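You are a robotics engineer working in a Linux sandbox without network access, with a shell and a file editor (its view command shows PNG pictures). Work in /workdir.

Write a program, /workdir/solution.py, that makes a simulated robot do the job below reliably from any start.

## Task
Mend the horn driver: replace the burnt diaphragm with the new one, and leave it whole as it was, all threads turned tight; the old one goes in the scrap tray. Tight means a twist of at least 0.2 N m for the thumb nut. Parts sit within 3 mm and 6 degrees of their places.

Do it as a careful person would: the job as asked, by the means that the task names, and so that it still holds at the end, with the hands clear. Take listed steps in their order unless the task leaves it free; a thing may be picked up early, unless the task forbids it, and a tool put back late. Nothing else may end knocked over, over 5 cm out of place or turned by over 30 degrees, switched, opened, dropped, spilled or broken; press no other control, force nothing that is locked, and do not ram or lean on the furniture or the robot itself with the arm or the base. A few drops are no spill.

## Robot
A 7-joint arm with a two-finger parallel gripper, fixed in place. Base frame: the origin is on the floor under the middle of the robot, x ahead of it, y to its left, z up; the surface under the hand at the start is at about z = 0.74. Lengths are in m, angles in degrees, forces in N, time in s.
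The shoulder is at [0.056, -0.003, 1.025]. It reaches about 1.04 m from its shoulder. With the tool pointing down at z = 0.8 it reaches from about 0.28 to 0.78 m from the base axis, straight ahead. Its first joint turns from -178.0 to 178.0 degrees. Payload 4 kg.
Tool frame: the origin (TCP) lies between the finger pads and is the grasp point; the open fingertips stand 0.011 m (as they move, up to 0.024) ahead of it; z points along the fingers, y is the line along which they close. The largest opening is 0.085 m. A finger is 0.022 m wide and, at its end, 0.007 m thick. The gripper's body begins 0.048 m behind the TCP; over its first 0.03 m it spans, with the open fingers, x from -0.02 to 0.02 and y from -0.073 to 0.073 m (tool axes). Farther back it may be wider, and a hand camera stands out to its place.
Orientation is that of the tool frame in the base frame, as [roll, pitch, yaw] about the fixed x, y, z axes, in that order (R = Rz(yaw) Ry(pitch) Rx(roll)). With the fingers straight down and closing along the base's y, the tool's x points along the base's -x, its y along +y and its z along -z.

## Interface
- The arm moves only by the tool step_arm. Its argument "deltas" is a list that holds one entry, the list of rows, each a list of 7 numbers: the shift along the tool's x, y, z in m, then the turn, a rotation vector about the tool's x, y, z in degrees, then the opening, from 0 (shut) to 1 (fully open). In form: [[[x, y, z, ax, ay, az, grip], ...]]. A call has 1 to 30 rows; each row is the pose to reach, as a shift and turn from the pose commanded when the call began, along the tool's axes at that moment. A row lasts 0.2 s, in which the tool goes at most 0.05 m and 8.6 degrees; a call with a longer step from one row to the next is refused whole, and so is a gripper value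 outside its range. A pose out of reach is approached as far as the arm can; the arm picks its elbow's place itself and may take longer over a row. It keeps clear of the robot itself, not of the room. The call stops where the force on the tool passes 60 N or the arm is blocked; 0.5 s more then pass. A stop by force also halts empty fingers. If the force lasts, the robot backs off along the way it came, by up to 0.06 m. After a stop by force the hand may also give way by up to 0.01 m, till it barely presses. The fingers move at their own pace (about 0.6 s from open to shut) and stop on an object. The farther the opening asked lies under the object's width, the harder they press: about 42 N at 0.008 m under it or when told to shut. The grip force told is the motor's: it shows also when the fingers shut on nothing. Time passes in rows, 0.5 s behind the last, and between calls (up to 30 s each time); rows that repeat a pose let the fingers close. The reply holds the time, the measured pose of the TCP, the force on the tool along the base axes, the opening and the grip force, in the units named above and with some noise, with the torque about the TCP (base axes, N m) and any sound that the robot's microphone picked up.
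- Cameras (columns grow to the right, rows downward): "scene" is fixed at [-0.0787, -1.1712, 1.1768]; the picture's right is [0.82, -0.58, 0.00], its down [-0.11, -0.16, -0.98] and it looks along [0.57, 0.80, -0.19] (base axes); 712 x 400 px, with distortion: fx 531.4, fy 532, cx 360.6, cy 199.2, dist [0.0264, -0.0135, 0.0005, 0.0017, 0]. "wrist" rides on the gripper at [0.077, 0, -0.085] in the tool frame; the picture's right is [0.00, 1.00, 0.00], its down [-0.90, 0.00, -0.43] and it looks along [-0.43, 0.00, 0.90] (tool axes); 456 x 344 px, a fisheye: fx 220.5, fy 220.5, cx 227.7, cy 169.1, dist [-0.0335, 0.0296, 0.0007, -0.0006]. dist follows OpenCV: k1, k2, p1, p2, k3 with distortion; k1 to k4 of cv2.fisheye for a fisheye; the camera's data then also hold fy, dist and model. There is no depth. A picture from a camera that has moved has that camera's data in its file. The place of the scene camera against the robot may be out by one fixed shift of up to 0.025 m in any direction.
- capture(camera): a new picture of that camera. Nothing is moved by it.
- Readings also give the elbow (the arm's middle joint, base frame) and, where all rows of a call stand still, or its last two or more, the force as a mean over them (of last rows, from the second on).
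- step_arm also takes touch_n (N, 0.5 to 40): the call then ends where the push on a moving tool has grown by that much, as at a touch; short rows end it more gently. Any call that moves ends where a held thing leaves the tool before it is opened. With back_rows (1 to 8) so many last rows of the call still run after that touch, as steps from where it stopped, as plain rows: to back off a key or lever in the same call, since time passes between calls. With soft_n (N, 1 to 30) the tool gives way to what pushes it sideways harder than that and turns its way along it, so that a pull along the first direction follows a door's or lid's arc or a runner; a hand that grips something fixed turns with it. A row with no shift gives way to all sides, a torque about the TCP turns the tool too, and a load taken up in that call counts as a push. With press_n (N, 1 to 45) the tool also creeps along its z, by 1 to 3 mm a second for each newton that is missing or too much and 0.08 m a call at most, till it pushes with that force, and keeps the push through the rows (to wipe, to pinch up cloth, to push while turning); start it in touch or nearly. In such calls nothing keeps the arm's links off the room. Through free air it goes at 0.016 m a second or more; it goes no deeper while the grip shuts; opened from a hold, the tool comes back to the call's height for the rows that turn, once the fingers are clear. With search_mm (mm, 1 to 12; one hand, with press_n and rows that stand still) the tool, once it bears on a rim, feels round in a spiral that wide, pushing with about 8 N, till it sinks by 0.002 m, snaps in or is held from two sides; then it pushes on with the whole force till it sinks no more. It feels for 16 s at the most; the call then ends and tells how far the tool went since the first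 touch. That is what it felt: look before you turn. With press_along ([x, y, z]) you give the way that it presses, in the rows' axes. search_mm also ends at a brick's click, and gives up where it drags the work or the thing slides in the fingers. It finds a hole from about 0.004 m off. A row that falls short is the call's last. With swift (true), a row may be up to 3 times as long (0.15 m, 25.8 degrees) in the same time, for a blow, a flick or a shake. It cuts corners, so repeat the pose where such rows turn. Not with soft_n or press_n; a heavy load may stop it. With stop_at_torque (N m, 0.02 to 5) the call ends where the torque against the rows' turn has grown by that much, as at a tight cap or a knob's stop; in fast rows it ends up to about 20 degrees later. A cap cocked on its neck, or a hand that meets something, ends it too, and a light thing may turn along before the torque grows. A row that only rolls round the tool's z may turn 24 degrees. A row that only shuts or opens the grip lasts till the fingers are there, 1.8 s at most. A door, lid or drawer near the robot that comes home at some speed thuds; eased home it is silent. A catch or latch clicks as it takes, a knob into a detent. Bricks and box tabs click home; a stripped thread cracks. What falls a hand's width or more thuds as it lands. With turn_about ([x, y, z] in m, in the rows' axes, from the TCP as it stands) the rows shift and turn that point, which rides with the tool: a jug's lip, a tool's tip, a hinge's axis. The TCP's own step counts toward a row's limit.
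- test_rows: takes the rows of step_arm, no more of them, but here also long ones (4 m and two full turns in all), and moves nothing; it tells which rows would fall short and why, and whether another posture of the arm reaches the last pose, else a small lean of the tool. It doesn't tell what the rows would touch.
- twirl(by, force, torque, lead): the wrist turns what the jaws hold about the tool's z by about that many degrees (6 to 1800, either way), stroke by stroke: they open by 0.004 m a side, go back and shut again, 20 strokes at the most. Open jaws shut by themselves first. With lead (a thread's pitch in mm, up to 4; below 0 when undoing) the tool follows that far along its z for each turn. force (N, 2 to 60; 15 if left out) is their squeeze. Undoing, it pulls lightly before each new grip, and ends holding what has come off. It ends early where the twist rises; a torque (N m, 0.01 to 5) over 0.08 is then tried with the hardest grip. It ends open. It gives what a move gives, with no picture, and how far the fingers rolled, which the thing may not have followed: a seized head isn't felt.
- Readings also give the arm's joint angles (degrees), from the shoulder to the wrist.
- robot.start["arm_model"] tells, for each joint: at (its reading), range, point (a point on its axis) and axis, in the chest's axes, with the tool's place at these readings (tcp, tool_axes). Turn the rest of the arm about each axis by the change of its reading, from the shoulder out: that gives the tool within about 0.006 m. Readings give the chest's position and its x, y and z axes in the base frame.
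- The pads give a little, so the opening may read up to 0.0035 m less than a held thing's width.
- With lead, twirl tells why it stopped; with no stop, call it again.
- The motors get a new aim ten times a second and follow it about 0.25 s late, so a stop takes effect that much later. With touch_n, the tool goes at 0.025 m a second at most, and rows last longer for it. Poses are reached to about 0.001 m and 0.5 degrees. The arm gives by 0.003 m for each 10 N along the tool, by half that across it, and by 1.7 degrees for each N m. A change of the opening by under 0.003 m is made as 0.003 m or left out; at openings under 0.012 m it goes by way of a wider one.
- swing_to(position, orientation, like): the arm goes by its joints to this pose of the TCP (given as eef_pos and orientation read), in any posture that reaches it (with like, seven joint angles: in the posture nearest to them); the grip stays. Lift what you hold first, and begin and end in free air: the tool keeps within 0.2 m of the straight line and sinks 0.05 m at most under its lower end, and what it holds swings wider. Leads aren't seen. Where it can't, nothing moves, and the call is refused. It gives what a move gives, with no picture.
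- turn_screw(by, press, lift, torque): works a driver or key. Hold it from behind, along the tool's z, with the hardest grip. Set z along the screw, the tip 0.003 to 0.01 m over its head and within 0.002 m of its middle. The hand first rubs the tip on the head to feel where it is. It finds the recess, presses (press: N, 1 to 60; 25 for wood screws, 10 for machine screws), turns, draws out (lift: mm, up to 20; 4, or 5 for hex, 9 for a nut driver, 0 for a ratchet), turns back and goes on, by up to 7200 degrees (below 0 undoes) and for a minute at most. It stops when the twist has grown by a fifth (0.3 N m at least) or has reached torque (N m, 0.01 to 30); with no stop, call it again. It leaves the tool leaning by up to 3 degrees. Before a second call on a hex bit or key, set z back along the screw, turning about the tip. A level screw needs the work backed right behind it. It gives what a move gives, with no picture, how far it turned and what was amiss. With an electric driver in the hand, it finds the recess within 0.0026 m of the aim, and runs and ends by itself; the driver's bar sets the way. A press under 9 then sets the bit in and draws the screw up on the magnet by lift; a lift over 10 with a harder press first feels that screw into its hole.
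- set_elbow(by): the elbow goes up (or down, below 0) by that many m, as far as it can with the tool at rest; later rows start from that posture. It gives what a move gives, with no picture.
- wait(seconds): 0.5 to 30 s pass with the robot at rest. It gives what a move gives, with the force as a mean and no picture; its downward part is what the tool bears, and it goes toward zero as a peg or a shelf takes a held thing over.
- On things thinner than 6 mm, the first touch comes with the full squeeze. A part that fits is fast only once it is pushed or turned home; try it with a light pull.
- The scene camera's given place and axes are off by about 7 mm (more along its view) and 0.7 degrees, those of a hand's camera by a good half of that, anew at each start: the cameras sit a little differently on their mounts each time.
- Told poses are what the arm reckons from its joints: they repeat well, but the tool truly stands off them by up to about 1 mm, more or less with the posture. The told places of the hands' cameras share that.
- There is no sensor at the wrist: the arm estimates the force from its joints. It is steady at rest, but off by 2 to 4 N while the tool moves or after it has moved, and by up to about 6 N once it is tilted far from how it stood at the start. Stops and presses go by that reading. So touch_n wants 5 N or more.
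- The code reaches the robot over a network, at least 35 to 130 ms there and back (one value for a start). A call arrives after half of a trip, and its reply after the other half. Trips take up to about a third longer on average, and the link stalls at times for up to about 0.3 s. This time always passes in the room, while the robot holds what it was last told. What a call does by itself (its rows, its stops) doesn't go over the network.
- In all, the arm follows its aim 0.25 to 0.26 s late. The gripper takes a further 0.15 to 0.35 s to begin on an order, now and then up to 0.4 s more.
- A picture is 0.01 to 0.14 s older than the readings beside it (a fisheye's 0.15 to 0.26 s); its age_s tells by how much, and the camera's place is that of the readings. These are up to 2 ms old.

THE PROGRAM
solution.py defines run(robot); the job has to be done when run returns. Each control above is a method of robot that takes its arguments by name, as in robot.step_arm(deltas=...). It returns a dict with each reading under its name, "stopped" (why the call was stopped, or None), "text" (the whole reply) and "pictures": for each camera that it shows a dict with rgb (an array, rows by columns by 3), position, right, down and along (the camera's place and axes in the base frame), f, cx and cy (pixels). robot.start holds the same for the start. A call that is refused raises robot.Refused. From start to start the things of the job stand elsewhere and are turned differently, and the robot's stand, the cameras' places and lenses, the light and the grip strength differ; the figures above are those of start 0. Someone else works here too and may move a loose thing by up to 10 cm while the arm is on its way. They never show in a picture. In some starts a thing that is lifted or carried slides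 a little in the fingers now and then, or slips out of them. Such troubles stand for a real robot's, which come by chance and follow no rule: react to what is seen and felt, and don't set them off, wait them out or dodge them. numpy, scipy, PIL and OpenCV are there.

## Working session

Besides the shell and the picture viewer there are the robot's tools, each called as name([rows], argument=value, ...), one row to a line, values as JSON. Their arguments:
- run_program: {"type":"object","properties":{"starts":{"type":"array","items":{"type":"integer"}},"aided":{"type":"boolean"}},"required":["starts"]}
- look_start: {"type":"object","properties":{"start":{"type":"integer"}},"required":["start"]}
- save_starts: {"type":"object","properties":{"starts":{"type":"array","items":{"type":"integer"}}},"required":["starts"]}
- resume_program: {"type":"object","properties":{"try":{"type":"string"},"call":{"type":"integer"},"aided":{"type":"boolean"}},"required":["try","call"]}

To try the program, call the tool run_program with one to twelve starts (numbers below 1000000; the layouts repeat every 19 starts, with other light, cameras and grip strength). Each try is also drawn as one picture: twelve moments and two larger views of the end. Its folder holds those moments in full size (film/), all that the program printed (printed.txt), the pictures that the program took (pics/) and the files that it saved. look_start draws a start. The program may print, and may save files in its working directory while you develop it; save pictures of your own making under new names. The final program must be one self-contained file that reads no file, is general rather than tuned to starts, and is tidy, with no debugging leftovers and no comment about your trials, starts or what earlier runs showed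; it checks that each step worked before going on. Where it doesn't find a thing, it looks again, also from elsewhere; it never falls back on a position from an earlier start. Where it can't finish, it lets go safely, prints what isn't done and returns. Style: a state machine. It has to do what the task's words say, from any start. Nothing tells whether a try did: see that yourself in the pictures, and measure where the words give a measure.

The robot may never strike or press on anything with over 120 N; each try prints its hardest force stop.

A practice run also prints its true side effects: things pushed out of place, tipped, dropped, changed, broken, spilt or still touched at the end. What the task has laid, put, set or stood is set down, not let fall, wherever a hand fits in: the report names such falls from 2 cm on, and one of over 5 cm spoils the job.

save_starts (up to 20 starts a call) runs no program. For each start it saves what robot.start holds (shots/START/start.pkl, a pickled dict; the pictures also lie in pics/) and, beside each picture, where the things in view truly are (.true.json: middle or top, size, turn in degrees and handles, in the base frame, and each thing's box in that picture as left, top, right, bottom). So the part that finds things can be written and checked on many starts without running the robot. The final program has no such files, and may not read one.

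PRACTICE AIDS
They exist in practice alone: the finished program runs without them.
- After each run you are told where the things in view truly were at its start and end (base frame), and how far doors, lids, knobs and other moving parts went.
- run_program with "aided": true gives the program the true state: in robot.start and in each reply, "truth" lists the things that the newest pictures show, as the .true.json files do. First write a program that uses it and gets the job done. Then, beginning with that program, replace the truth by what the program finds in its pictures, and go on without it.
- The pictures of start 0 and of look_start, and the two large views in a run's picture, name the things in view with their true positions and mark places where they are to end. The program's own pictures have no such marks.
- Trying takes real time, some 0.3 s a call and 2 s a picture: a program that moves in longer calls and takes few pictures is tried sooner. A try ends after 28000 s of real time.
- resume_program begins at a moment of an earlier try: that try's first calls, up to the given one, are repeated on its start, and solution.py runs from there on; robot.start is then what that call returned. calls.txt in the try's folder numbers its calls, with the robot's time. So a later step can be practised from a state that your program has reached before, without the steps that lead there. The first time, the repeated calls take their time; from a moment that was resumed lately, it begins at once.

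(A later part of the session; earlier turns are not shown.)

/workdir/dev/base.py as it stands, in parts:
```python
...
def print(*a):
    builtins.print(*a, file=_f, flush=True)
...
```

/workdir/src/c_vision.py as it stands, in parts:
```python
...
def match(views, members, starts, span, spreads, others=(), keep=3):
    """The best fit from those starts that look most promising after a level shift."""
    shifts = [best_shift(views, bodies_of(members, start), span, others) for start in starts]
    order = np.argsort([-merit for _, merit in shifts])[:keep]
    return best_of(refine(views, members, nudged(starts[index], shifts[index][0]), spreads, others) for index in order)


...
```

run_program(starts=[38,42,55,44,54,52,39,40,41,43,45,47], aided=true)

```text
start 38: the program ran to its end; ended at 1002 s after 404 calls; force stops 0; side effects: none; picture: runs/015_start38/film.png
truly, at the start (base frame, m): driver magnet middle [0.607, 0.003, 0.803], turned -118.0 degrees; new diaphragm middle [0.53, -0.19, 0.76], turned -107.0 degrees; cork gasket middle [0.607, 0.003, 0.817], turned -118.0 degrees; back cover middle [0.621, -0.004, 0.851], turned -118.0 degrees; thumb nut middle [0.66, -0.025, 0.859], turned -118.0 degrees; thumb nut middle [0.605, 0.063, 0.859], turned -118.0 degrees; thumb nut middle [0.556, -0.029, 0.859], turned -118.0 degrees; burnt diaphragm middle [0.607, 0.003, 0.816], turned -118.0 degrees; scrap tray top [0.715, -0.33, 0.752], turned -90.0 degrees
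truly, at the end (base frame, m): driver magnet middle [0.608, 0.003, 0.803], turned -118.0 degrees; new diaphragm middle [0.608, 0.003, 0.816], turned -106.0 degrees; cork gasket middle [0.608, 0.003, 0.817], turned -103.0 degrees; clamp ring middle [0.608, 0.003, 0.829], turned -138.0 degrees; back cover middle [0.621, -0.003, 0.851], turned -118.0 degrees; thumb nut middle [0.661, -0.025, 0.859], turned -98.0 degrees; thumb nut middle [0.606, 0.063, 0.859], turned -68.0 degrees; thumb nut middle [0.557, -0.028, 0.859], turned -78.0 degrees; burnt diaphragm middle [0.714, -0.33, 0.764], turned 61.0 degrees; scrap tray top [0.715, -0.33, 0.752], turned -90.0 degrees; grey bench mat middle [0.665, -0.01, 0.744], turned -90.0 degrees; scrap tray middle [0.715, -0.33, 0.76], turned -90.0 degrees
The driver is mended.

start 42: the program ran to its end; ended at 1050 s after 402 calls; force stops 0; side effects: none; picture: runs/015_start42/film.png
truly, at the start (base frame, m): driver magnet middle [0.666, 0.19, 0.803], turned -145.0 degrees; new diaphragm middle [0.559, -0.099, 0.76], turned 132.0 degrees; cork gasket middle [0.666, 0.19, 0.817], turned -145.0 degrees; clamp ring middle [0.666, 0.19, 0.829], turned -145.0 degrees; back cover middle [0.675, 0.177, 0.851], turned -145.0 degrees; thumb nut middle [0.701, 0.141, 0.859], turned -145.0 degrees; thumb nut middle [0.691, 0.244, 0.859], turned -145.0 degrees; thumb nut middle [0.606, 0.184, 0.859], turned -145.0 degrees; burnt diaphragm middle [0.666, 0.19, 0.816], turned -145.0 degrees; scrap tray top [0.752, -0.27, 0.752], turned -90.0 degrees
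truly, at the end (base frame, m): driver magnet middle [0.667, 0.191, 0.803], turned -145.0 degrees; new diaphragm middle [0.666, 0.191, 0.816], turned 162.0 degrees; cork gasket middle [0.666, 0.191, 0.817], turned -145.0 degrees; clamp ring middle [0.666, 0.191, 0.829], turned 175.0 degrees; back cover middle [0.675, 0.179, 0.851], turned -145.0 degrees; thumb nut middle [0.701, 0.142, 0.859], turned -119.0 degrees; thumb nut middle [0.692, 0.245, 0.859], turned -100.0 degrees; thumb nut middle [0.607, 0.185, 0.859], turned -99.0 degrees; burnt diaphragm middle [0.751, -0.269, 0.764], turned 121.0 degrees; scrap tray top [0.752, -0.27, 0.752], turned -90.0 degrees; grey bench mat middle [0.701, 0.05, 0.744], turned -90.0 degrees; yellow duster middle [0.982, 0.319, 0.758], its own corners [[1.031, 0.43, 0.744], [0.994, 0.338, 0.741], [0.924, 0.202, 0.741], [0.879, 0.248, 0.742]], 20% lying open
The driver is mended.

start 55: the program ran to its end; ended at 1102 s after 446 calls; force stops 0; side effects: none; picture: runs/015_start55/film.png
truly, at the start (base frame, m): driver magnet middle [0.59, 0.052, 0.803], turned -92.0 degrees; new diaphragm middle [0.5, -0.143, 0.759], turned 80.0 degrees; cork gasket middle [0.59, 0.052, 0.817], turned -92.0 degrees; clamp ring middle [0.59, 0.052, 0.829], turned -92.0 degrees; back cover middle [0.606, 0.051, 0.851], turned -92.0 degrees; thumb nut middle [0.65, 0.05, 0.859], turned -92.0 degrees; thumb nut middle [0.562, 0.105, 0.859], turned -92.0 degrees; thumb nut middle [0.559, 0.001, 0.859], turned -92.0 degrees; burnt diaphragm middle [0.59, 0.052, 0.816], turned -92.0 degrees; scrap tray top [0.715, -0.33, 0.752], turned -90.0 degrees; scrap tray middle [0.715, -0.33, 0.76], turned -90.0 degrees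; grey bench mat middle [0.665, -0.01, 0.744], turned -90.0 degrees
truly, at the end (base frame, m): driver magnet middle [0.592, 0.052, 0.803], turned -92.0 degrees; new diaphragm middle [0.592, 0.051, 0.816], turned 79.0 degrees; cork gasket middle [0.593, 0.052, 0.817], turned -111.0 degrees; clamp ring middle [0.593, 0.051, 0.829], turned -91.0 degrees; back cover middle [0.607, 0.051, 0.851], turned -92.0 degrees; thumb nut middle [0.652, 0.05, 0.859], turned -56.0 degrees; thumb nut middle [0.563, 0.105, 0.859], turned -101.0 degrees; thumb nut middle [0.56, 0.001, 0.859], turned -53.0 degrees; burnt diaphragm middle [0.705, -0.332, 0.764], turned 120.0 degrees; scrap tray top [0.715, -0.33, 0.752], turned -90.0 degrees; grey bench mat middle [0.665, -0.01, 0.744], turned -90.0 degrees
The driver is mended.

start 44: the program ran to its end; ended at 1056 s after 419 calls; force stops 0; side effects: none; picture: runs/015_start44/film.png
truly, at the start (base frame, m): driver magnet middle [0.635, 0.072, 0.803], turned -105.0 degrees; new diaphragm middle [0.448, -0.112, 0.759], turned -132.0 degrees; cork gasket middle [0.635, 0.072, 0.817], turned -105.0 degrees; clamp ring middle [0.635, 0.072, 0.829], turned -105.0 degrees; back cover middle [0.65, 0.068, 0.851], turned -105.0 degrees; thumb nut middle [0.693, 0.056, 0.859], turned -105.0 degrees; thumb nut middle [0.62, 0.13, 0.859], turned -105.0 degrees; thumb nut middle [0.593, 0.029, 0.859], turned -105.0 degrees; burnt diaphragm middle [0.635, 0.072, 0.816], turned -105.0 degrees; scrap tray top [0.665, -0.28, 0.752], turned -90.0 degrees
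truly, at the end (base frame, m): driver magnet middle [0.636, 0.072, 0.803], turned -105.0 degrees; new diaphragm middle [0.636, 0.073, 0.816], turned -150.0 degrees; cork gasket middle [0.635, 0.073, 0.817], turned -124.0 degrees; clamp ring middle [0.635, 0.073, 0.829], turned -129.0 degrees; back cover middle [0.651, 0.068, 0.851], turned -106.0 degrees; thumb nut middle [0.694, 0.056, 0.859], turned -62.0 degrees; thumb nut middle [0.621, 0.13, 0.859], turned -38.0 degrees; thumb nut middle [0.593, 0.03, 0.859], turned -82.0 degrees; burnt diaphragm middle [0.667, -0.281, 0.764], turned 90.0 degrees; scrap tray top [0.665, -0.28, 0.752], turned -90.0 degrees; grey bench mat middle [0.615, 0.04, 0.744], turned -90.0 degrees; yellow duster middle [0.882, 0.319, 0.758], its own corners [[0.931, 0.43, 0.744], [0.894, 0.338, 0.741], [0.824, 0.202, 0.741], [0.779, 0.248, 0.742]], 20% lying open; scrap tray middle [0.665, -0.28, 0.76], turned -90.0 degrees; driver leaflet middle [0.88, -0.28, 0.873], turned -90.0 degrees
The driver is mended.

start 54: the program ran to its end; ended at 1038 s after 401 calls; force stops 0; side effects: none; picture: runs/015_start54/film.png
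truly, at the start (base frame, m): driver magnet middle [0.643, 0.09, 0.803], turned -68.0 degrees; new diaphragm middle [0.448, -0.095, 0.759], turned -132.0 degrees; cork gasket middle [0.643, 0.09, 0.817], turned -68.0 degrees; clamp ring middle [0.643, 0.09, 0.829], turned -68.0 degrees; back cover middle [0.657, 0.096, 0.851], turned -68.0 degrees; thumb nut middle [0.699, 0.112, 0.859], turned -68.0 degrees; thumb nut middle [0.596, 0.127, 0.859], turned -68.0 degrees; thumb nut middle [0.635, 0.031, 0.859], turned -68.0 degrees; burnt diaphragm middle [0.643, 0.09, 0.816], turned -68.0 degrees; scrap tray top [0.665, -0.28, 0.752], turned -90.0 degrees; grey bench mat middle [0.615, 0.04, 0.744], turned -90.0 degrees
truly, at the end (base frame, m): driver magnet middle [0.645, 0.09, 0.803], turned -68.0 degrees; new diaphragm middle [0.646, 0.09, 0.816], turned -114.0 degrees; cork gasket middle [0.646, 0.09, 0.817], turned -69.0 degrees; clamp ring middle [0.646, 0.09, 0.829], turned -69.0 degrees; back cover middle [0.66, 0.095, 0.851], turned -68.0 degrees; thumb nut middle [0.701, 0.112, 0.859], turned -16.0 degrees; thumb nut middle [0.598, 0.127, 0.859], turned -11.0 degrees; thumb nut middle [0.637, 0.031, 0.859], turned -85.0 degrees; burnt diaphragm middle [0.65, -0.28, 0.764], turned 179.0 degrees; scrap tray top [0.666, -0.28, 0.752], turned -90.0 degrees; grey bench mat middle [0.616, 0.04, 0.744], turned -90.0 degrees; yellow duster middle [0.882, 0.319, 0.758], its own corners [[0.931, 0.43, 0.744], [0.894, 0.338, 0.741], [0.824, 0.202, 0.741], [0.779, 0.248, 0.742]], 20% lying open; scrap tray middle [0.666, -0.28, 0.76], turned -90.0 degrees
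The driver is mended.

start 52: the program ran to its end; ended at 1095 s after 410 calls; force stops 0; side effects: none; picture: runs/015_start52/film.png
truly, at the start (base frame, m): driver magnet middle [0.713, 0.003, 0.803], turned -110.0 degrees; new diaphragm middle [0.573, -0.154, 0.76], turned 131.0 degrees; cork gasket middle [0.713, 0.003, 0.817], turned -110.0 degrees; clamp ring middle [0.713, 0.003, 0.829], turned -110.0 degrees; back cover middle [0.727, -0.002, 0.851], turned -110.0 degrees; thumb nut middle [0.769, -0.017, 0.859], turned -110.0 degrees; thumb nut middle [0.702, 0.062, 0.859], turned -110.0 degrees; thumb nut middle [0.667, -0.035, 0.859], turned -110.0 degrees; burnt diaphragm middle [0.713, 0.003, 0.816], turned -110.0 degrees; scrap tray top [0.687, -0.343, 0.752], turned -90.0 degrees
truly, at the end (base frame, m): driver magnet middle [0.714, 0.003, 0.803], turned -110.0 degrees; new diaphragm middle [0.714, 0.003, 0.816], turned 146.0 degrees; cork gasket middle [0.715, 0.003, 0.817], turned -109.0 degrees; clamp ring middle [0.715, 0.003, 0.829], turned -109.0 degrees; back cover middle [0.728, -0.002, 0.851], turned -111.0 degrees; thumb nut middle [0.771, -0.017, 0.859], turned -59.0 degrees; thumb nut middle [0.703, 0.062, 0.859], turned -65.0 degrees; thumb nut middle [0.668, -0.035, 0.859], turned -67.0 degrees; burnt diaphragm middle [0.679, -0.343, 0.764], turned 124.0 degrees; scrap tray top [0.688, -0.343, 0.752], turned -90.0 degrees; grey bench mat middle [0.635, -0.024, 0.744], turned -90.0 degrees; yellow duster middle [0.932, 0.269, 0.758], its own corners [[0.981, 0.38, 0.744], [0.943, 0.289, 0.741], [0.874, 0.152, 0.741], [0.829, 0.198, 0.742]], 20% lying open; scrap tray middle [0.688, -0.343, 0.76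], turned -90.0 degrees; driver leaflet middle [0.937, -0.326, 0.873], turned -91.0 degrees
The driver is mended.

start 39: the program ran to its end; ended at 987 s after 394 calls; force stops 0; side effects: none; picture: runs/015_start39/film.png
truly, at the start (base frame, m): driver magnet middle [0.575, -0.025, 0.803], turned -105.0 degrees; new diaphragm middle [0.54, -0.18, 0.76], turned -90.0 degrees; cork gasket middle [0.575, -0.025, 0.817], turned -105.0 degrees; clamp ring middle [0.575, -0.025, 0.829], turned -105.0 degrees; back cover middle [0.589, -0.029, 0.851], turned -105.0 degrees; thumb nut middle [0.633, -0.04, 0.859], turned -105.0 degrees; thumb nut middle [0.559, 0.033, 0.859], turned -105.0 degrees; thumb nut middle [0.532, -0.067, 0.859], turned -105.0 degrees; burnt diaphragm middle [0.575, -0.025, 0.816], turned -105.0 degrees; scrap tray top [0.665, -0.33, 0.752], turned -90.0 degrees
truly, at the end (base frame, m): driver magnet middle [0.576, -0.025, 0.803], turned -105.0 degrees; new diaphragm middle [0.577, -0.025, 0.816], turned -75.0 degrees; cork gasket middle [0.578, -0.026, 0.817], turned -103.0 degrees; clamp ring middle [0.577, -0.025, 0.829], turned -104.0 degrees; back cover middle [0.591, -0.029, 0.851], turned -105.0 degrees; thumb nut middle [0.634, -0.04, 0.859], turned -31.0 degrees; thumb nut middle [0.56, 0.033, 0.859], turned -55.0 degrees; thumb nut middle [0.534, -0.067, 0.859], turned -84.0 degrees; burnt diaphragm middle [0.653, -0.331, 0.764], turned 121.0 degrees; scrap tray top [0.665, -0.33, 0.752], turned -90.0 degrees; grey bench mat middle [0.616, -0.01, 0.744], turned -90.0 degrees; scrap tray middle [0.665, -0.33, 0.76], turned -90.0 degrees; driver leaflet middle [0.88, -0.33, 0.873], turned -90.0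 degrees
The driver is mended.

start 40: the program ran to its end; ended at 1059 s after 410 calls; force stops 0; side effects: none; picture: runs/015_start40/film.png
truly, at the start (base frame, m): driver magnet middle [0.621, 0.158, 0.803], turned -129.0 degrees; new diaphragm middle [0.559, -0.053, 0.76], turned 69.0 degrees; cork gasket middle [0.621, 0.158, 0.817], turned -129.0 degrees; clamp ring middle [0.621, 0.158, 0.829], turned -129.0 degrees; back cover middle [0.633, 0.149, 0.851], turned -129.0 degrees; thumb nut middle [0.668, 0.121, 0.859], turned -129.0 degrees; thumb nut middle [0.63, 0.218, 0.859], turned -129.0 degrees; thumb nut middle [0.565, 0.136, 0.859], turned -129.0 degrees; burnt diaphragm middle [0.621, 0.158, 0.816], turned -129.0 degrees; scrap tray top [0.697, -0.202, 0.752], turned -90.0 degrees
truly, at the end (base frame, m): driver magnet middle [0.621, 0.159, 0.803], turned -129.0 degrees; new diaphragm middle [0.619, 0.158, 0.816], turned 55.0 degrees; cork gasket middle [0.62, 0.158, 0.817], turned -129.0 degrees; clamp ring middle [0.619, 0.158, 0.829], turned -129.0 degrees; back cover middle [0.633, 0.149, 0.851], turned -129.0 degrees; thumb nut middle [0.667, 0.121, 0.859], turned -116.0 degrees; thumb nut middle [0.63, 0.218, 0.859], turned -73.0 degrees; thumb nut middle [0.565, 0.137, 0.859], turned -123.0 degrees; burnt diaphragm middle [0.684, -0.202, 0.764], turned 60.0 degrees; scrap tray top [0.697, -0.202, 0.752], turned -90.0 degrees; grey bench mat middle [0.645, 0.118, 0.744], turned -90.0 degrees; scrap tray middle [0.697, -0.202, 0.76], turned -90.0 degrees; yellow duster middle [0.932, 0.369, 0.758], its own corners [[0.981, 0.48, 0.744], [0.944, 0.388, 0.741], [0.874, 0.252, 0.741], [0.829, 0.298,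 0.742]], 20% lying open
The driver is mended.

start 41: the program ran to its end; ended at 1051 s after 402 calls; force stops 0; side effects: none; picture: runs/015_start41/film.png
truly, at the start (base frame, m): driver magnet middle [0.671, 0.122, 0.803], turned -99.0 degrees; new diaphragm middle [0.561, -0.117, 0.76], turned -130.0 degrees; cork gasket middle [0.671, 0.122, 0.817], turned -99.0 degrees; clamp ring middle [0.671, 0.122, 0.829], turned -99.0 degrees; back cover middle [0.686, 0.12, 0.851], turned -99.0 degrees; thumb nut middle [0.73, 0.112, 0.859], turned -99.0 degrees; thumb nut middle [0.65, 0.178, 0.859], turned -99.0 degrees; thumb nut middle [0.633, 0.075, 0.859], turned -99.0 degrees; burnt diaphragm middle [0.671, 0.122, 0.816], turned -99.0 degrees; scrap tray top [0.665, -0.28, 0.752], turned -90.0 degrees
truly, at the end (base frame, m): driver magnet middle [0.672, 0.121, 0.803], turned -99.0 degrees; new diaphragm middle [0.673, 0.121, 0.816], turned -115.0 degrees; cork gasket middle [0.673, 0.122, 0.817], turned -104.0 degrees; clamp ring middle [0.672, 0.121, 0.829], turned -95.0 degrees; back cover middle [0.687, 0.119, 0.851], turned -99.0 degrees; thumb nut middle [0.731, 0.112, 0.859], turned -76.0 degrees; thumb nut middle [0.65, 0.177, 0.859], turned -46.0 degrees; thumb nut middle [0.634, 0.075, 0.859], turned -41.0 degrees; burnt diaphragm middle [0.66, -0.28, 0.764], turned 119.0 degrees; scrap tray top [0.665, -0.28, 0.752], turned -90.0 degrees; grey bench mat middle [0.615, 0.04, 0.744], turned -90.0 degrees; yellow duster middle [0.882, 0.319, 0.758], its own corners [[0.931, 0.43, 0.744], [0.894, 0.338, 0.741], [0.824, 0.202, 0.741], [0.779, 0.248, 0.742]], 20% lying open
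The driver is mended.

start 43: the program ran to its end; ended at 985 s after 397 calls; force stops 0; side effects: none; picture: runs/015_start43/film.png
truly, at the start (base frame, m): driver magnet middle [0.646, 0.035, 0.803], turned -61.0 degrees; new diaphragm middle [0.462, -0.146, 0.76], turned 156.0 degrees; cork gasket middle [0.646, 0.035, 0.817], turned -61.0 degrees; clamp ring middle [0.646, 0.035, 0.829], turned -61.0 degrees; back cover middle [0.659, 0.042, 0.851], turned -61.0 degrees; thumb nut middle [0.698, 0.064, 0.859], turned -61.0 degrees; thumb nut middle [0.594, 0.066, 0.859], turned -61.0 degrees; thumb nut middle [0.644, -0.025, 0.859], turned -61.0 degrees; burnt diaphragm middle [0.646, 0.035, 0.816], turned -61.0 degrees; scrap tray top [0.665, -0.28, 0.752], turned -90.0 degrees; grey bench mat middle [0.615, 0.04, 0.744], turned -90.0 degrees; scrap tray middle [0.665, -0.28, 0.76], turned -90.0 degrees
truly, at the end (base frame, m): driver magnet middle [0.647, 0.035, 0.803], turned -61.0 degrees; new diaphragm middle [0.647, 0.035, 0.816], turned -174.0 degrees; cork gasket middle [0.647, 0.036, 0.817], turned -61.0 degrees; clamp ring middle [0.647, 0.035, 0.829], turned -141.0 degrees; back cover middle [0.661, 0.042, 0.851], turned -61.0 degrees; thumb nut middle [0.7, 0.064, 0.859], turned -16.0 degrees; thumb nut middle [0.596, 0.066, 0.859], turned -31.0 degrees; thumb nut middle [0.646, -0.025, 0.859], turned -43.0 degrees; burnt diaphragm middle [0.668, -0.281, 0.764], turned -151.0 degrees; scrap tray top [0.666, -0.28, 0.752], turned -90.0 degrees; grey bench mat middle [0.616, 0.04, 0.744], turned -90.0 degrees; scrap tray middle [0.666, -0.28, 0.76], turned -90.0 degrees; driver leaflet middle [0.88, -0.28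, 0.873], turned -90.0 degrees; yellow duster middle [0.882, 0.319, 0.758], its own corners [[0.931, 0.43, 0.744], [0.894, 0.338, 0.741], [0.824, 0.202, 0.741], [0.779, 0.248, 0.742]], 20% lying open
The driver is mended.

start 45: the program ran to its end; ended at 1089 s after 456 calls; force stops 0; side effects: none; picture: runs/015_start45/film.png
truly, at the start (base frame, m): driver magnet middle [0.572, 0.149, 0.803], turned -101.0 degrees; new diaphragm middle [0.503, -0.121, 0.76], turned 43.0 degrees; cork gasket middle [0.572, 0.149, 0.817], turned -101.0 degrees; clamp ring middle [0.572, 0.149, 0.829], turned -101.0 degrees; back cover middle [0.587, 0.146, 0.851], turned -101.0 degrees; thumb nut middle [0.631, 0.138, 0.859], turned -101.0 degrees; thumb nut middle [0.553, 0.206, 0.859], turned -101.0 degrees; thumb nut middle [0.533, 0.104, 0.859], turned -101.0 degrees; burnt diaphragm middle [0.572, 0.149, 0.816], turned -101.0 degrees; scrap tray top [0.707, -0.253, 0.752], turned -88.0 degrees; grey bench mat middle [0.648, 0.066, 0.744], turned -88.0 degrees
truly, at the end (base frame, m): driver magnet middle [0.571, 0.148, 0.803], turned -101.0 degrees; new diaphragm middle [0.571, 0.147, 0.816], turned 28.0 degrees; cork gasket middle [0.572, 0.147, 0.817], turned -101.0 degrees; clamp ring middle [0.572, 0.147, 0.829], turned -141.0 degrees; back cover middle [0.587, 0.145, 0.851], turned -101.0 degrees; thumb nut middle [0.63, 0.137, 0.859], turned -86.0 degrees; thumb nut middle [0.552, 0.205, 0.859], turned -39.0 degrees; thumb nut middle [0.532, 0.103, 0.859], turned 178.0 degrees; burnt diaphragm middle [0.708, -0.253, 0.764], turned 153.0 degrees; scrap tray top [0.707, -0.253, 0.752], turned -88.0 degrees; grey bench mat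 middle [0.647, 0.065, 0.744], turned -88.0 degrees; yellow duster middle [0.932, 0.319, 0.758], its own corners [[0.981, 0.43, 0.744], [0.944, 0.338, 0.741], [0.874, 0.202, 0.741], [0.829, 0.248, 0.742]], 20% lying open
The driver is mended.

start 47: the program ran to its end; ended at 1043 s after 415 calls; force stops 0; side effects: none; picture: runs/015_start47/film.png
truly, at the start (base frame, m): driver magnet middle [0.624, 0.123, 0.803], turned -113.0 degrees; new diaphragm middle [0.533, -0.045, 0.76], turned 135.0 degrees; cork gasket middle [0.624, 0.123, 0.817], turned -113.0 degrees; clamp ring middle [0.624, 0.123, 0.829], turned -113.0 degrees; back cover middle [0.638, 0.117, 0.851], turned -113.0 degrees; thumb nut middle [0.679, 0.099, 0.859], turned -113.0 degrees; thumb nut middle [0.617, 0.182, 0.859], turned -113.0 degrees; thumb nut middle [0.576, 0.087, 0.859], turned -113.0 degrees; burnt diaphragm middle [0.624, 0.123, 0.816], turned -113.0 degrees; scrap tray top [0.655, -0.225, 0.752], turned -87.0 degrees; grey bench mat middle [0.588, 0.092, 0.744], turned -87.0 degrees
truly, at the end (base frame, m): driver magnet middle [0.625, 0.122, 0.803], turned -113.0 degrees; new diaphragm middle [0.626, 0.123, 0.816], turned 166.0 degrees; cork gasket middle [0.625, 0.123, 0.817], turned -133.0 degrees; clamp ring middle [0.626, 0.122, 0.829], turned -114.0 degrees; back cover middle [0.64, 0.116, 0.851], turned -113.0 degrees; thumb nut middle [0.68, 0.099, 0.859], turned -162.0 degrees; thumb nut middle [0.618, 0.182, 0.859], turned -78.0 degrees; thumb nut middle [0.577, 0.086, 0.859], turned -63.0 degrees; burnt diaphragm middle [0.658, -0.225, 0.764], turned 93.0 degrees; scrap tray top [0.656, -0.225, 0.752], turned -87.0 degrees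; grey bench mat middle [0.589, 0.091, 0.744], turned -87.0 degrees; scrap tray middle [0.656, -0.225, 0.76], turned -87.0 degrees; driver leaflet middle [0.88, -0.18, 0.873], turned -90.0 degrees; yellow duster middle [0.882, 0.419, 0.758], its own corners [[0.931, 0.53, 0.744], [0.894, 0.438, 0.741], [0.824, 0.302, 0.741], [0.779, 0.348, 0.742]], 20% lying open
The driver is mended.
```

```bash
cd /workdir; cat > dev/stat.py <<'E'
import sys,re,glob,collections,numpy as np
S=collections.defaultdict(list)
for f in sorted(glob.glob(f'/workdir/runs/{sys.argv[1]}_*/out.txt')):
    tag=''; run=f.split('/')[-2][4:]
    for l in open(f):
        if re.match('[A-Z]',l): tag=l.split(' call')[0]; head=l.strip()
        if 'SETBACK' in l or 'REFUSED' in l or 'Traceback' in l or l.startswith('END') or ('>>' in l and 'twirl' not in l) or (l.startswith('SEARCH') and 'call 18 ' not in l) or ('study' in l and 'call 18 ' not in head): print(run,'|',tag if l[0]==' ' else '','|',l.strip()[:210])
        m=re.match(r'\s+p(\d+) (\w+) ([\d.]+) err \[([^\]]+)\]',l)
        if m: S[m[2],re.sub(r' \(.*','',tag) if m[2]!='fit_driver' else ''].append((float(m[3]),*map(float,m[4].split()),run,m[1]))
        m=re.match(r'\s+touch ([-\d.]+) lateral \[([^\]]+)\]',l)
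        if m: S['touch',re.sub(r' \(.*','',tag)].append((float(m[1]),*map(float,m[2].split()),0,run,''))
if len(sys.argv)>2:
  for k in sorted(S):
    a=np.array([r[:4] for r in S[k]]); h=np.hypot(a[:,1],a[:,2]); w=S[k][a[:,0].argmin()]; e=S[k][h.argmax()]
    print(f'{k[0]:12s} {k[1]:26s} n{len(a):3d} sup {a[:,0].min():.2f} {np.median(a[:,0]):.2f} {a[:,0].max():.2f} ({w[4][5:]}p{w[5]}) xy {np.median(h):.1f} {h.max():.1f} ({e[4][5:]}p{e[5]}) z {a[:,3].min():.1f} {a[:,3].max():.1f}')
E
python dev/stat.py 015 1; grep -h twirl runs/015*/out.txt | sed 's/.*rolled.: //; s/}.*wrist/ /' | cut -c1-50 | tr '\n' ';'
```

```text
start38 | TAKE FELT DAMPER (ASTRAY) | SETBACK the felt damper has moved | at [612.5   0.2 901.2] [-28.    0.    0.1] [-10.3, 41.5, -18.8, 75.4, 13.5, 65.3, -37.7]
start38 |  | END 404 1001.6 1863 left 0 the felt damper has moved
start39 | FIT THUMB NUT (HAND) | >> 280 step_arm {'the tool went since the first touch': [0.0001, 0.0001, -0.0004]} None [-11.7, 36.3, -25.8, 91.7, 20.5, 54.0, -39.6]
start39 | FIT THUMB NUT (HAND) | >> 324 step_arm {'the tool went since the first touch': [-0.0002, 0.0001, -0.0071]} stopped in row 3: it sank and bears again, or is held from two sides; the commanded pose is now the measured one [-31.6, 36.3,
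start39 |  | END 394 987.0 1900 left 0
start40 | FIT BACK COVER (HAND) | >> 266 step_arm {'the tool went since the first touch': [0.0014, -0.0005, -0.0027]} stopped in row 3: it sank and bears again, or is held from two sides; the commanded pose is now the measured one [9.4, 47.3, -
start40 | TAKE THUMB NUT (BENCH) | SETBACK the thumb nut has moved | at [570.3 283.2 821.1] [-23.6  -0.   -0.1] [21.9, 50.3, -13.9, 72.9, 12.6, 58.3, -61.1]
start40 | LOCATE THUMB NUT (BENCH) | SETBACK the thumb nut is not where it was | at [569.9 283.1 840. ] [6.1 0.2 0.1] [18.4, 49.9, -20.8, 71.7, 17.7, 61.5, -34.7]
start40 |  | SEARCH THUMB NUT (LOST) call 277 t 642 real 1284
start40 | SEARCH THUMB NUT (LOST) | p81 study 0.82 err [-1.   0.3  0.8] tilt 1.7/0 hint [632. 302.] cpu 7
start40 |  | END 410 1059.0 2037 left 0 the thumb nut is not where it was
start41 | FIT THUMB NUT (HAND) | >> 286 step_arm {'the tool went since the first touch': [-0.0001, 0.0002, -0.0007]} None [8.3, 49.1, -19.8, 64.3, 18.1, 66.6, -38.2]
start41 | FIT THUMB NUT (HAND) | >> 328 step_arm {'the tool went since the first touch': [-0.0019, 0.0002, -0.0089]} stopped in row 3: it sank and bears again, or is held from two sides; the commanded pose is now the measured one [-13.0, 49.4,
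start41 |  | END 402 1050.5 2024 left 0
start42 | TAKE FELT DAMPER (ASTRAY) | SETBACK the felt damper has moved | at [671.2 188.9 901.2] [5.3 0.3 0.2] [6.5, 55.7, -29.5, 49.5, 24.1, 79.8, -23.5]
start42 | TAKE FELT DAMPER (ASTRAY) | SETBACK the felt damper has moved | at [670.1 191.8 900.5] [35.2 -0.1  0.2] [4.8, 57.0, -36.4, 49.5, 30.3, 81.0, 3.3]
start42 | FIT THUMB NUT (HAND) | >> 332 step_arm {'the tool went since the first touch': [-0.0005, 0.0, -0.0075]} stopped in row 3: it sank and bears again, or is held from two sides; the commanded pose is now the measured one [-6.1, 54.1, -53
start42 |  | END 402 1049.7 1969 left 0 the felt damper has moved
start43 |  | END 397 984.9 1911 left 0
start44 | TAKE FELT DAMPER (BENCH) | SETBACK the felt damper has moved | at [537.  175.1 818.5] [-0.3 -0.  -0.1] [8.1, 43.1, -19.7, 91.1, 17.9, 48.8, -34.9]
start44 | LOCATE FELT DAMPER (BENCH) | SETBACK the felt damper is not where it was | at [537.9 175.9 838.7] [-60.6   0.1   0. ] [17.2, 39.7, -4.6, 90.2, 3.7, 50.3, -83.7]
start44 |  | SEARCH FELT DAMPER (LOST) call 249 t 588 real 1136
start44 | SEARCH FELT DAMPER (LOST) | p72 study 0.69 err [ 0.1  0.4 -2. ] tilt 1.0/0 hint [500. 118.] cpu 5
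start44 | FIT FELT DAMPER (HAND) | >> 273 step_arm {'the tool went since the first touch': [-0.0021, 0.0018, -0.0017]} stopped in row 3: the held thing left the tool; the commanded pose is now the measured one [12.1, 44.9, 7.5, 73.0, -4.7, 61.8,
start44 | FIT THUMB NUT (HAND) | >> 346 step_arm {'the tool went since the first touch': [-0.0002, -0.0005, -0.0072]} stopped in row 3: it sank and bears again, or is held from two sides; the commanded pose is now the measured one [-16.9, 42.5
start44 |  | END 419 1055.7 1966 left 0 the felt damper is not where it was
start45 | FIT THUMB NUT (HAND) | >> 327 step_arm {'the tool went since the first touch': [-0.0013, -0.0013, -0.0082]} stopped in row 3: it sank and bears again, or is held from two sides; the commanded pose is now the measured one [-21.4, 47.5
start45 | FIT THUMB NUT (HAND) | SETBACK the thumb nut does not go into its seat | at [535.9 105.2 899.5] [49.5 -0.3  1. ] [-19.8, 46.5, -58.5, 88.4, 41.0, 69.8, 3.4]
start45 | FIT THUMB NUT (HAND) | SETBACK the thumb nut does not go into its seat | at [531.5 104.8 900. ] [109.5  -0.2   0.2] [-24.2, 52.8, -71.5, 89.9, 51.2, 75.7, 55.3]
start45 | FIT THUMB NUT (HAND) | SETBACK the thumb nut does not go into its seat | at [529.2 104.2 900. ] [169.5   0.1   3.4] [-25.2, 61.1, -82.0, 87.1, 57.6, 86.1, 111.4]
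start45 | FIT THUMB NUT (HAND) | >> 347 step_arm {'the tool went since the first touch': [-0.0007, 0.0006, -0.008]} stopped in row 3: it sank and bears again, or is held from two sides; the commanded pose is now the measured one [-12.4, 36.3, 
start45 | FIT THUMB NUT (HAND) | SETBACK the thumb nut does not go into its seat | at [533.3 101.6 899.8] [-11.   -0.4  -5.8] [-13.2, 35.1, -40.8, 96.8, 31.0, 53.8, -50.3]
start45 | FIT THUMB NUT (HAND) | >> 354 step_arm {'the tool went since the first touch': [0.0, 0.0, -0.0002]} stopped in row 3: it sank and bears again, or is held from two sides; the commanded pose is now the measured one [3.5, 34.1, -20.4, 9
start45 | FIT THUMB NUT (HAND) | SETBACK the thumb nut does not go into its seat | at [531.6 101.9 899.7] [-71.1  -6.   -3.3] [2.9, 32.6, -20.8, 93.5, 21.6, 56.5, -103.8]
start45 | FIT THUMB NUT (HAND) | SETBACK the thumb nut does not go into its seat | at [531.4 102.6 900.1] [-130.5   -6.5    4.2] [11.8, 35.6, -5.9, 85.4, 9.2, 65.4, -151.6]
start45 |  | END 456 1089.2 2179 left 0 the thumb nut does not go into its seat
start47 | FIT THUMB NUT (HAND) | >> 324 step_arm {'the tool went since the first touch': [-0.0027, 0.0008, -0.0088]} stopped in row 3: it sank and bears again, or is held from two sides; the commanded pose is now the measured one [-12.7, 42.9,
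start47 |  | END 415 1043.1 2000 left 0
start52 | TAKE FELT DAMPER (SEAT) | >> 133 step_arm {} stopped in row 1: the held thing left the tool; the commanded pose is now the measured one [-8.4, 58.6, -24.7, 49.3, 21.5, 75.3, 104.3]
start52 | TAKE BACK COVER (BENCH) | SETBACK the back cover has moved | at [631.3 236.  815.4] [-20.    0.2   0. ] [23.7, 53.9, 3.2, 64.2, -3.2, 62.0, -40.3]
start52 | LOCATE BACK COVER (BENCH) | SETBACK the back cover is not where it was | at [631.6 235.6 836.4] [10.1  0.2 -0.1] [20.5, 52.7, -3.8, 62.8, 3.2, 64.5, -14.0]
start52 |  | SEARCH BACK COVER (LOST) call 259 t 623 real 1192
start52 | SEARCH BACK COVER (LOST) | p76 study 0.71 err [-0.4  0.7 -0.2] tilt 0.0/0 yaw -0.7 hint [590. 226.] cpu 19
start52 |  | END 410 1095.2 2028 left 0 the back cover is not where it was
start54 | FIT THUMB NUT (HAND) | >> 287 step_arm {'the tool went since the first touch': [-0.0002, -0.0005, -0.0073]} stopped in row 3: it sank and bears again, or is held from two sides; the commanded pose is now the measured one [8.8, 53.2, 
start54 | FIT THUMB NUT (HAND) | >> 329 step_arm {'the tool went since the first touch': [-0.0011, -0.0005, -0.0085]} stopped in row 3: it sank and bears again, or is held from two sides; the commanded pose is now the measured one [-13.9, 50.2
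start54 | FIT THUMB NUT (HAND) | >> 371 step_arm {'the tool went since the first touch': [-0.0013, -0.0002, -0.0086]} stopped in row 3: it sank and bears again, or is held from two sides; the commanded pose is now the measured one [-19.9, 50.3
start54 |  | END 401 1037.5 2143 left 0
start55 | FIT THUMB NUT (HAND) | >> 330 step_arm {'the tool went since the first touch': [0.0001, 0.0, -0.0009]} None [4.4, 36.9, -14.2, 87.4, 13.2, 56.5, -84.4]
start55 | FIT THUMB NUT (HAND) | >> 374 step_arm {'the tool went since the first touch': [-0.0013, -0.0016, -0.0084]} stopped in row 3: it sank and bears again, or is held from two sides; the commanded pose is now the measured one [-33.6, 47.6
start55 | FIT THUMB NUT (HAND) | >> 415 step_arm {'the tool went since the first touch': [-0.0001, 0.0002, -0.0076]} stopped in row 3: it sank and bears again, or is held from two sides; the commanded pose is now the measured one [-13.9, 50.2,
start55 |  | END 446 1101.8 2105 left 0
calibrate_camera CALIBRATE                  n 24 sup 0.61 0.67 0.72 (47p6) xy 0.6 1.6 (42p6) z -0.4 0.5
chart_bench  SURVEY                     n 12 sup 1.00 1.00 1.00 (38p1) xy 2.7 10.6 (54p1) z 0.0 0.0
fit_driver                              n408 sup 0.46 0.63 0.77 (55p63) xy 0.8 2.2 (54p89) z -0.4 0.5
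fit_held     FIT BACK COVER             n 14 sup 0.50 0.65 0.71 (47p74) xy 0.7 1.1 (41p74) z -0.1 2.1
fit_held     FIT CLAMP RING             n 13 sup 0.65 0.70 0.73 (54p65) xy 0.7 1.6 (52p63) z -0.9 1.8
fit_held     FIT CORK GASKET            n 19 sup 0.36 0.67 0.72 (55p68) xy 1.0 4.3 (55p68) z -10.4 0.3
fit_held     FIT FELT DAMPER            n 16 sup 0.50 0.61 0.68 (55p85) xy 1.0 2.2 (44p76) z -1.2 3.4
fit_held     FIT NEW DIAPHRAGM          n 13 sup 0.51 0.63 0.71 (54p55) xy 0.5 1.2 (42p52) z -0.0 2.6
fit_held     FIT THUMB NUT              n 58 sup 0.38 0.55 0.69 (45p90) xy 1.0 7.3 (47p95) z -6.6 1.1
fit_held     SCRAP BURNT DIAPHRAGM      n 12 sup 0.52 0.65 0.72 (47p48) xy 0.6 1.3 (54p50) z -0.1 1.4
fit_held     SET_DOWN BACK COVER        n 12 sup 0.53 0.64 0.73 (47p26) xy 0.6 1.6 (42p26) z -0.6 2.2
fit_held     SET_DOWN CLAMP RING        n 12 sup 0.57 0.66 0.73 (47p36) xy 0.8 1.6 (39p36) z -1.2 1.3
fit_held     SET_DOWN CORK GASKET       n 13 sup 0.32 0.69 0.74 (55p69) xy 0.7 6.5 (55p69) z -9.8 1.2
fit_held     SET_DOWN FELT DAMPER       n 12 sup 0.41 0.53 0.63 (54p31) xy 0.9 3.2 (55p31) z -3.1 0.9
fit_held     SET_DOWN NEW DIAPHRAGM     n  1 sup 0.54 0.54 0.54 (55p52) xy 1.1 1.1 (55p52) z 0.9 0.9
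fit_held     SET_DOWN THUMB NUT         n 38 sup 0.43 0.60 0.70 (47p96) xy 0.8 9.6 (47p96) z -4.0 2.1
fit_held     TAKE BACK COVER            n 24 sup 0.55 0.65 0.74 (47p25) xy 0.7 2.0 (42p76) z -0.5 2.1
fit_held     TAKE BURNT DIAPHRAGM       n 12 sup 0.63 0.71 0.75 (54p45) xy 0.6 1.5 (42p45) z -0.0 2.2
fit_held     TAKE CLAMP RING            n 24 sup 0.56 0.68 0.73 (55p35) xy 0.7 1.8 (47p62) z -0.8 1.8
fit_held     TAKE CORK GASKET           n 26 sup 0.39 0.68 0.75 (55p67) xy 0.9 4.1 (55p67) z -10.5 1.5
fit_held     TAKE FELT DAMPER           n 24 sup 0.49 0.59 0.69 (44p75) xy 0.6 1.5 (42p66) z -1.0 3.3
fit_held     TAKE NEW DIAPHRAGM         n 13 sup 0.52 0.59 0.63 (45p52) xy 0.7 1.5 (42p51) z 0.2 2.2
fit_held     TAKE THUMB NUT             n 38 sup 0.48 0.60 0.73 (47p78) xy 0.8 1.8 (42p88) z -1.0 1.2
fit_held     UNSCREW THUMB NUT          n 36 sup 0.44 0.57 0.65 (47p16) xy 0.7 1.7 (55p12) z -2.7 1.7
fit_lying    FIT BACK COVER             n 12 sup 0.59 0.67 0.69 (47p75) xy 0.6 2.0 (52p81) z -0.4 0.5
fit_lying    FIT CLAMP RING             n 12 sup 0.66 0.77 0.81 (54p66) xy 0.5 1.8 (54p66) z 0.1 1.0
fit_lying    FIT CORK GASKET            n 13 sup 0.53 0.66 0.73 (54p61) xy 0.6 1.9 (54p61) z -7.2 0.5
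fit_lying    FIT FELT DAMPER            n 12 sup 0.42 0.53 0.75 (45p70) xy 1.0 4.5 (38p71) z -0.2 0.7
fit_lying    FIT NEW DIAPHRAGM          n 12 sup 0.60 0.65 0.79 (54p56) xy 0.8 1.3 (47p54) z 0.1 1.0
fit_lying    LOCATE BACK COVER          n 26 sup 0.09 0.68 0.75 (52p72) xy 0.6 49.5 (52p72) z -0.4 0.5
fit_lying    LOCATE BURNT DIAPHRAGM     n 12 sup 0.67 0.77 0.81 (54p43) xy 0.8 1.9 (55p43) z 0.1 1.0
fit_lying    LOCATE CLAMP RING          n 24 sup 0.68 0.78 0.83 (45p33) xy 0.8 1.6 (43p34) z 0.1 1.0
fit_lying    LOCATE CORK GASKET         n 26 sup 0.44 0.73 0.83 (55p65) xy 0.6 1.3 (44p56) z -7.2 0.5
fit_lying    LOCATE FELT DAMPER         n 31 sup 0.09 0.66 0.85 (44p68) xy 1.0 70.8 (44p68) z -2.0 0.7
fit_lying    LOCATE NEW DIAPHRAGM       n 13 sup 0.52 0.63 0.69 (47p50) xy 0.6 2.1 (42p49) z -0.8 2.2
fit_lying    LOCATE THUMB NUT           n 40 sup 0.06 0.74 0.79 (40p77) xy 0.8 62.1 (40p77) z -0.4 0.8
fit_lying    SCRAP BURNT DIAPHRAGM      n 12 sup 0.56 0.69 0.73 (47p49) xy 0.9 1.7 (44p50) z 0.1 1.0
fit_lying    SET_DOWN BACK COVER        n 12 sup 0.61 0.69 0.77 (47p27) xy 0.7 1.7 (45p27) z -0.4 0.5
fit_lying    SET_DOWN CLAMP RING        n 12 sup 0.68 0.75 0.77 (45p37) xy 0.6 1.4 (45p37) z 0.1 1.0
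fit_lying    SET_DOWN CORK GASKET       n 13 sup 0.67 0.78 0.84 (55p70) xy 0.6 1.9 (38p42) z -0.4 0.5
fit_lying    SET_DOWN FELT DAMPER       n 12 sup 0.58 0.65 0.70 (52p32) xy 0.9 1.9 (54p32) z -0.7 0.2
fit_lying    SET_DOWN NEW DIAPHRAGM     n  1 sup 0.51 0.51 0.51 (55p53) xy 0.6 0.6 (55p53) z 0.3 0.3
fit_lying    SET_DOWN THUMB NUT         n 38 sup 0.66 0.76 0.81 (39p18) xy 0.7 2.0 (55p22) z -0.4 0.5
fit_lying    TAKE BACK COVER            n 25 sup 0.11 0.63 0.70 (52p71) xy 0.6 52.0 (52p71) z -0.4 0.5
fit_lying    TAKE BURNT DIAPHRAGM       n 12 sup 0.56 0.68 0.73 (54p44) xy 0.8 1.9 (42p44) z 0.1 1.0
fit_lying    TAKE CLAMP RING            n 24 sup 0.57 0.66 0.72 (38p34) xy 0.8 1.8 (38p34) z 0.1 1.0
fit_lying    TAKE CORK GASKET           n 26 sup 0.48 0.68 0.76 (55p66) xy 1.0 2.6 (55p66) z -7.2 0.5
fit_lying    TAKE FELT DAMPER           n 28 sup 0.12 0.61 0.78 (44p67) xy 0.7 70.5 (44p67) z -2.0 0.7
fit_lying    TAKE NEW DIAPHRAGM         n 13 sup 0.46 0.57 0.63 (54p53) xy 0.8 2.4 (42p50) z -0.8 2.2
fit_lying    TAKE THUMB NUT             n 39 sup 0.12 0.57 0.65 (40p76) xy 1.1 71.1 (40p76) z -0.4 0.8
fit_on_stud  FIT THUMB NUT              n 36 sup 0.44 0.66 0.76 (47p80) xy 0.7 1.6 (54p95) z -2.0 2.1
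fit_on_stud  SCREW THUMB NUT            n 72 sup 0.40 0.61 0.71 (40p95) xy 0.7 2.3 (47p89) z -2.9 1.7
fit_on_stud  UNSCREW THUMB NUT          n 36 sup 0.53 0.66 0.74 (39p15) xy 0.7 1.4 (42p15) z -2.1 1.0
study        SEARCH BACK COVER          n  1 sup 0.71 0.71 0.71 (52p76) xy 0.8 0.8 (52p76) z -0.2 -0.2
study        SEARCH FELT DAMPER         n  1 sup 0.69 0.69 0.69 (44p72) xy 0.4 0.4 (44p72) z -2.0 -2.0
study        SEARCH NEW DIAPHRAGM       n 12 sup 0.55 0.65 0.71 (47p10) xy 0.5 1.0 (47p10) z -0.8 2.2
study        SEARCH THUMB NUT           n  1 sup 0.82 0.82 0.82 (40p81) xy 1.0 1.0 (40p81) z 0.8 0.8
touch        CALIBRATE                  n 12 sup -0.40 -0.15 0.50 (42p) xy 0.5 1.0 (40p) z 0.0 0.0
touch        FIT BACK COVER             n 12 sup -0.30 0.60 8.60 (45p) xy 0.7 1.3 (40p) z 0.0 0.0
touch        FIT CLAMP RING             n 12 sup -0.00 0.50 1.30 (45p) xy 0.4 0.8 (42p) z 0.0 0.0
touch        FIT CORK GASKET            n 13 sup -0.60 -0.20 2.10 (52p) xy 0.3 0.6 (45p) z 0.0 0.0
touch        FIT FELT DAMPER            n 12 sup -0.70 -0.05 3.70 (40p) xy 0.5 1.0 (41p) z 0.0 0.0
touch        FIT NEW DIAPHRAGM          n 12 sup 0.70 1.10 1.70 (40p) xy 0.4 0.7 (38p) z 0.0 0.0
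touch        FIT THUMB NUT              n 42 sup -4.20 0.30 8.40 (45p) xy 0.7 2.1 (45p) z 0.0 0.0
touch        SCRAP BURNT DIAPHRAGM      n 12 sup -0.50 0.50 1.00 (42p) xy 0.4 0.9 (47p) z 0.0 0.0
touch        SET_DOWN BACK COVER        n 12 sup 0.10 0.90 1.50 (45p) xy 0.5 0.9 (55p) z 0.0 0.0
touch        SET_DOWN CLAMP RING        n 12 sup -1.20 0.05 1.40 (40p) xy 0.4 0.9 (38p) z 0.0 0.0
touch        SET_DOWN CORK GASKET       n 13 sup -3.30 0.20 0.70 (55p) xy 0.2 0.6 (39p) z 0.0 0.0
touch        SET_DOWN FELT DAMPER       n 12 sup -3.40 -0.10 0.30 (40p) xy 0.4 0.9 (52p) z 0.0 0.0
touch        SET_DOWN NEW DIAPHRAGM     n  1 sup 1.30 1.30 1.30 (55p) xy 0.7 0.7 (55p) z 0.0 0.0
touch        SET_DOWN THUMB NUT         n 38 sup -3.40 0.60 1.20 (45p) xy 0.4 0.9 (47p) z 0.0 0.0
1.0, 'strokes': 2  rose to the torque asked for [-;2.0, 'strokes': 2  rose to the torque asked for [-;0.0, 'strokes': 2  rose to the torque asked for [-;22.0, 'strokes': 2  rose to the torque asked for [;2.0, 'strokes': 2  rose to the torque asked for [-;22.0, 'strokes': 2  rose to the torque asked for [;21.0, 'strokes': 2  rose to the torque asked for [;31.0, 'strokes': 2  rose to the torque asked for [;16.0, 'strokes': 2  rose to the torque asked for [;22.0, 'strokes': 2  rose to the torque asked for [;2.0, 'strokes': 2  rose to the torque asked for [-;2.0, 'strokes': 2  rose to the torque asked for [-;1.0, 'strokes': 2  rose to the torque asked for [9;8.0, 'strokes': 2  rose to the torque asked for [-;22.0, 'strokes': 2  rose to the torque asked for [;17.0, 'strokes': 2  rose to the torque asked for [;1.0, 'strokes': 2  rose to the torque asked for [-;2.0, 'strokes': 2  rose to the torque asked for [-;2.0, 'strokes': 2  rose to the torque asked for [-;11.0, 'strokes': 2  rose to the torque asked for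 [;29.0, 'strokes': 2  rose to the torque asked for [;1.0, 'strokes': 2  rose to the torque asked for [-;2.0, 'strokes': 2  rose to the torque asked for [-;1.0, 'strokes': 2  rose to the torque asked for [-;21.0, 'strokes': 2  rose to the torque asked for [;0.0, 'strokes': 2  rose to the torque asked for [-;1.0, 'strokes': 2  rose to the torque asked for [-;1.0, 'strokes': 2  rose to the torque asked for [-;22.0, 'strokes': 2  rose to the torque asked for [;22.0, 'strokes': 2  rose to the torque asked for [;1.0, 'strokes': 2  rose to the torque asked for [-;1.0, 'strokes': 2  rose to the torque asked for [-;11.0, 'strokes': 2  rose to the torque asked for [;2.0, 'strokes': 2  rose to the torque asked for [-;15.0, 'strokes': 2  rose to the torque asked for [;0.0, 'strokes': 2  rose to the torque asked for [-;
```

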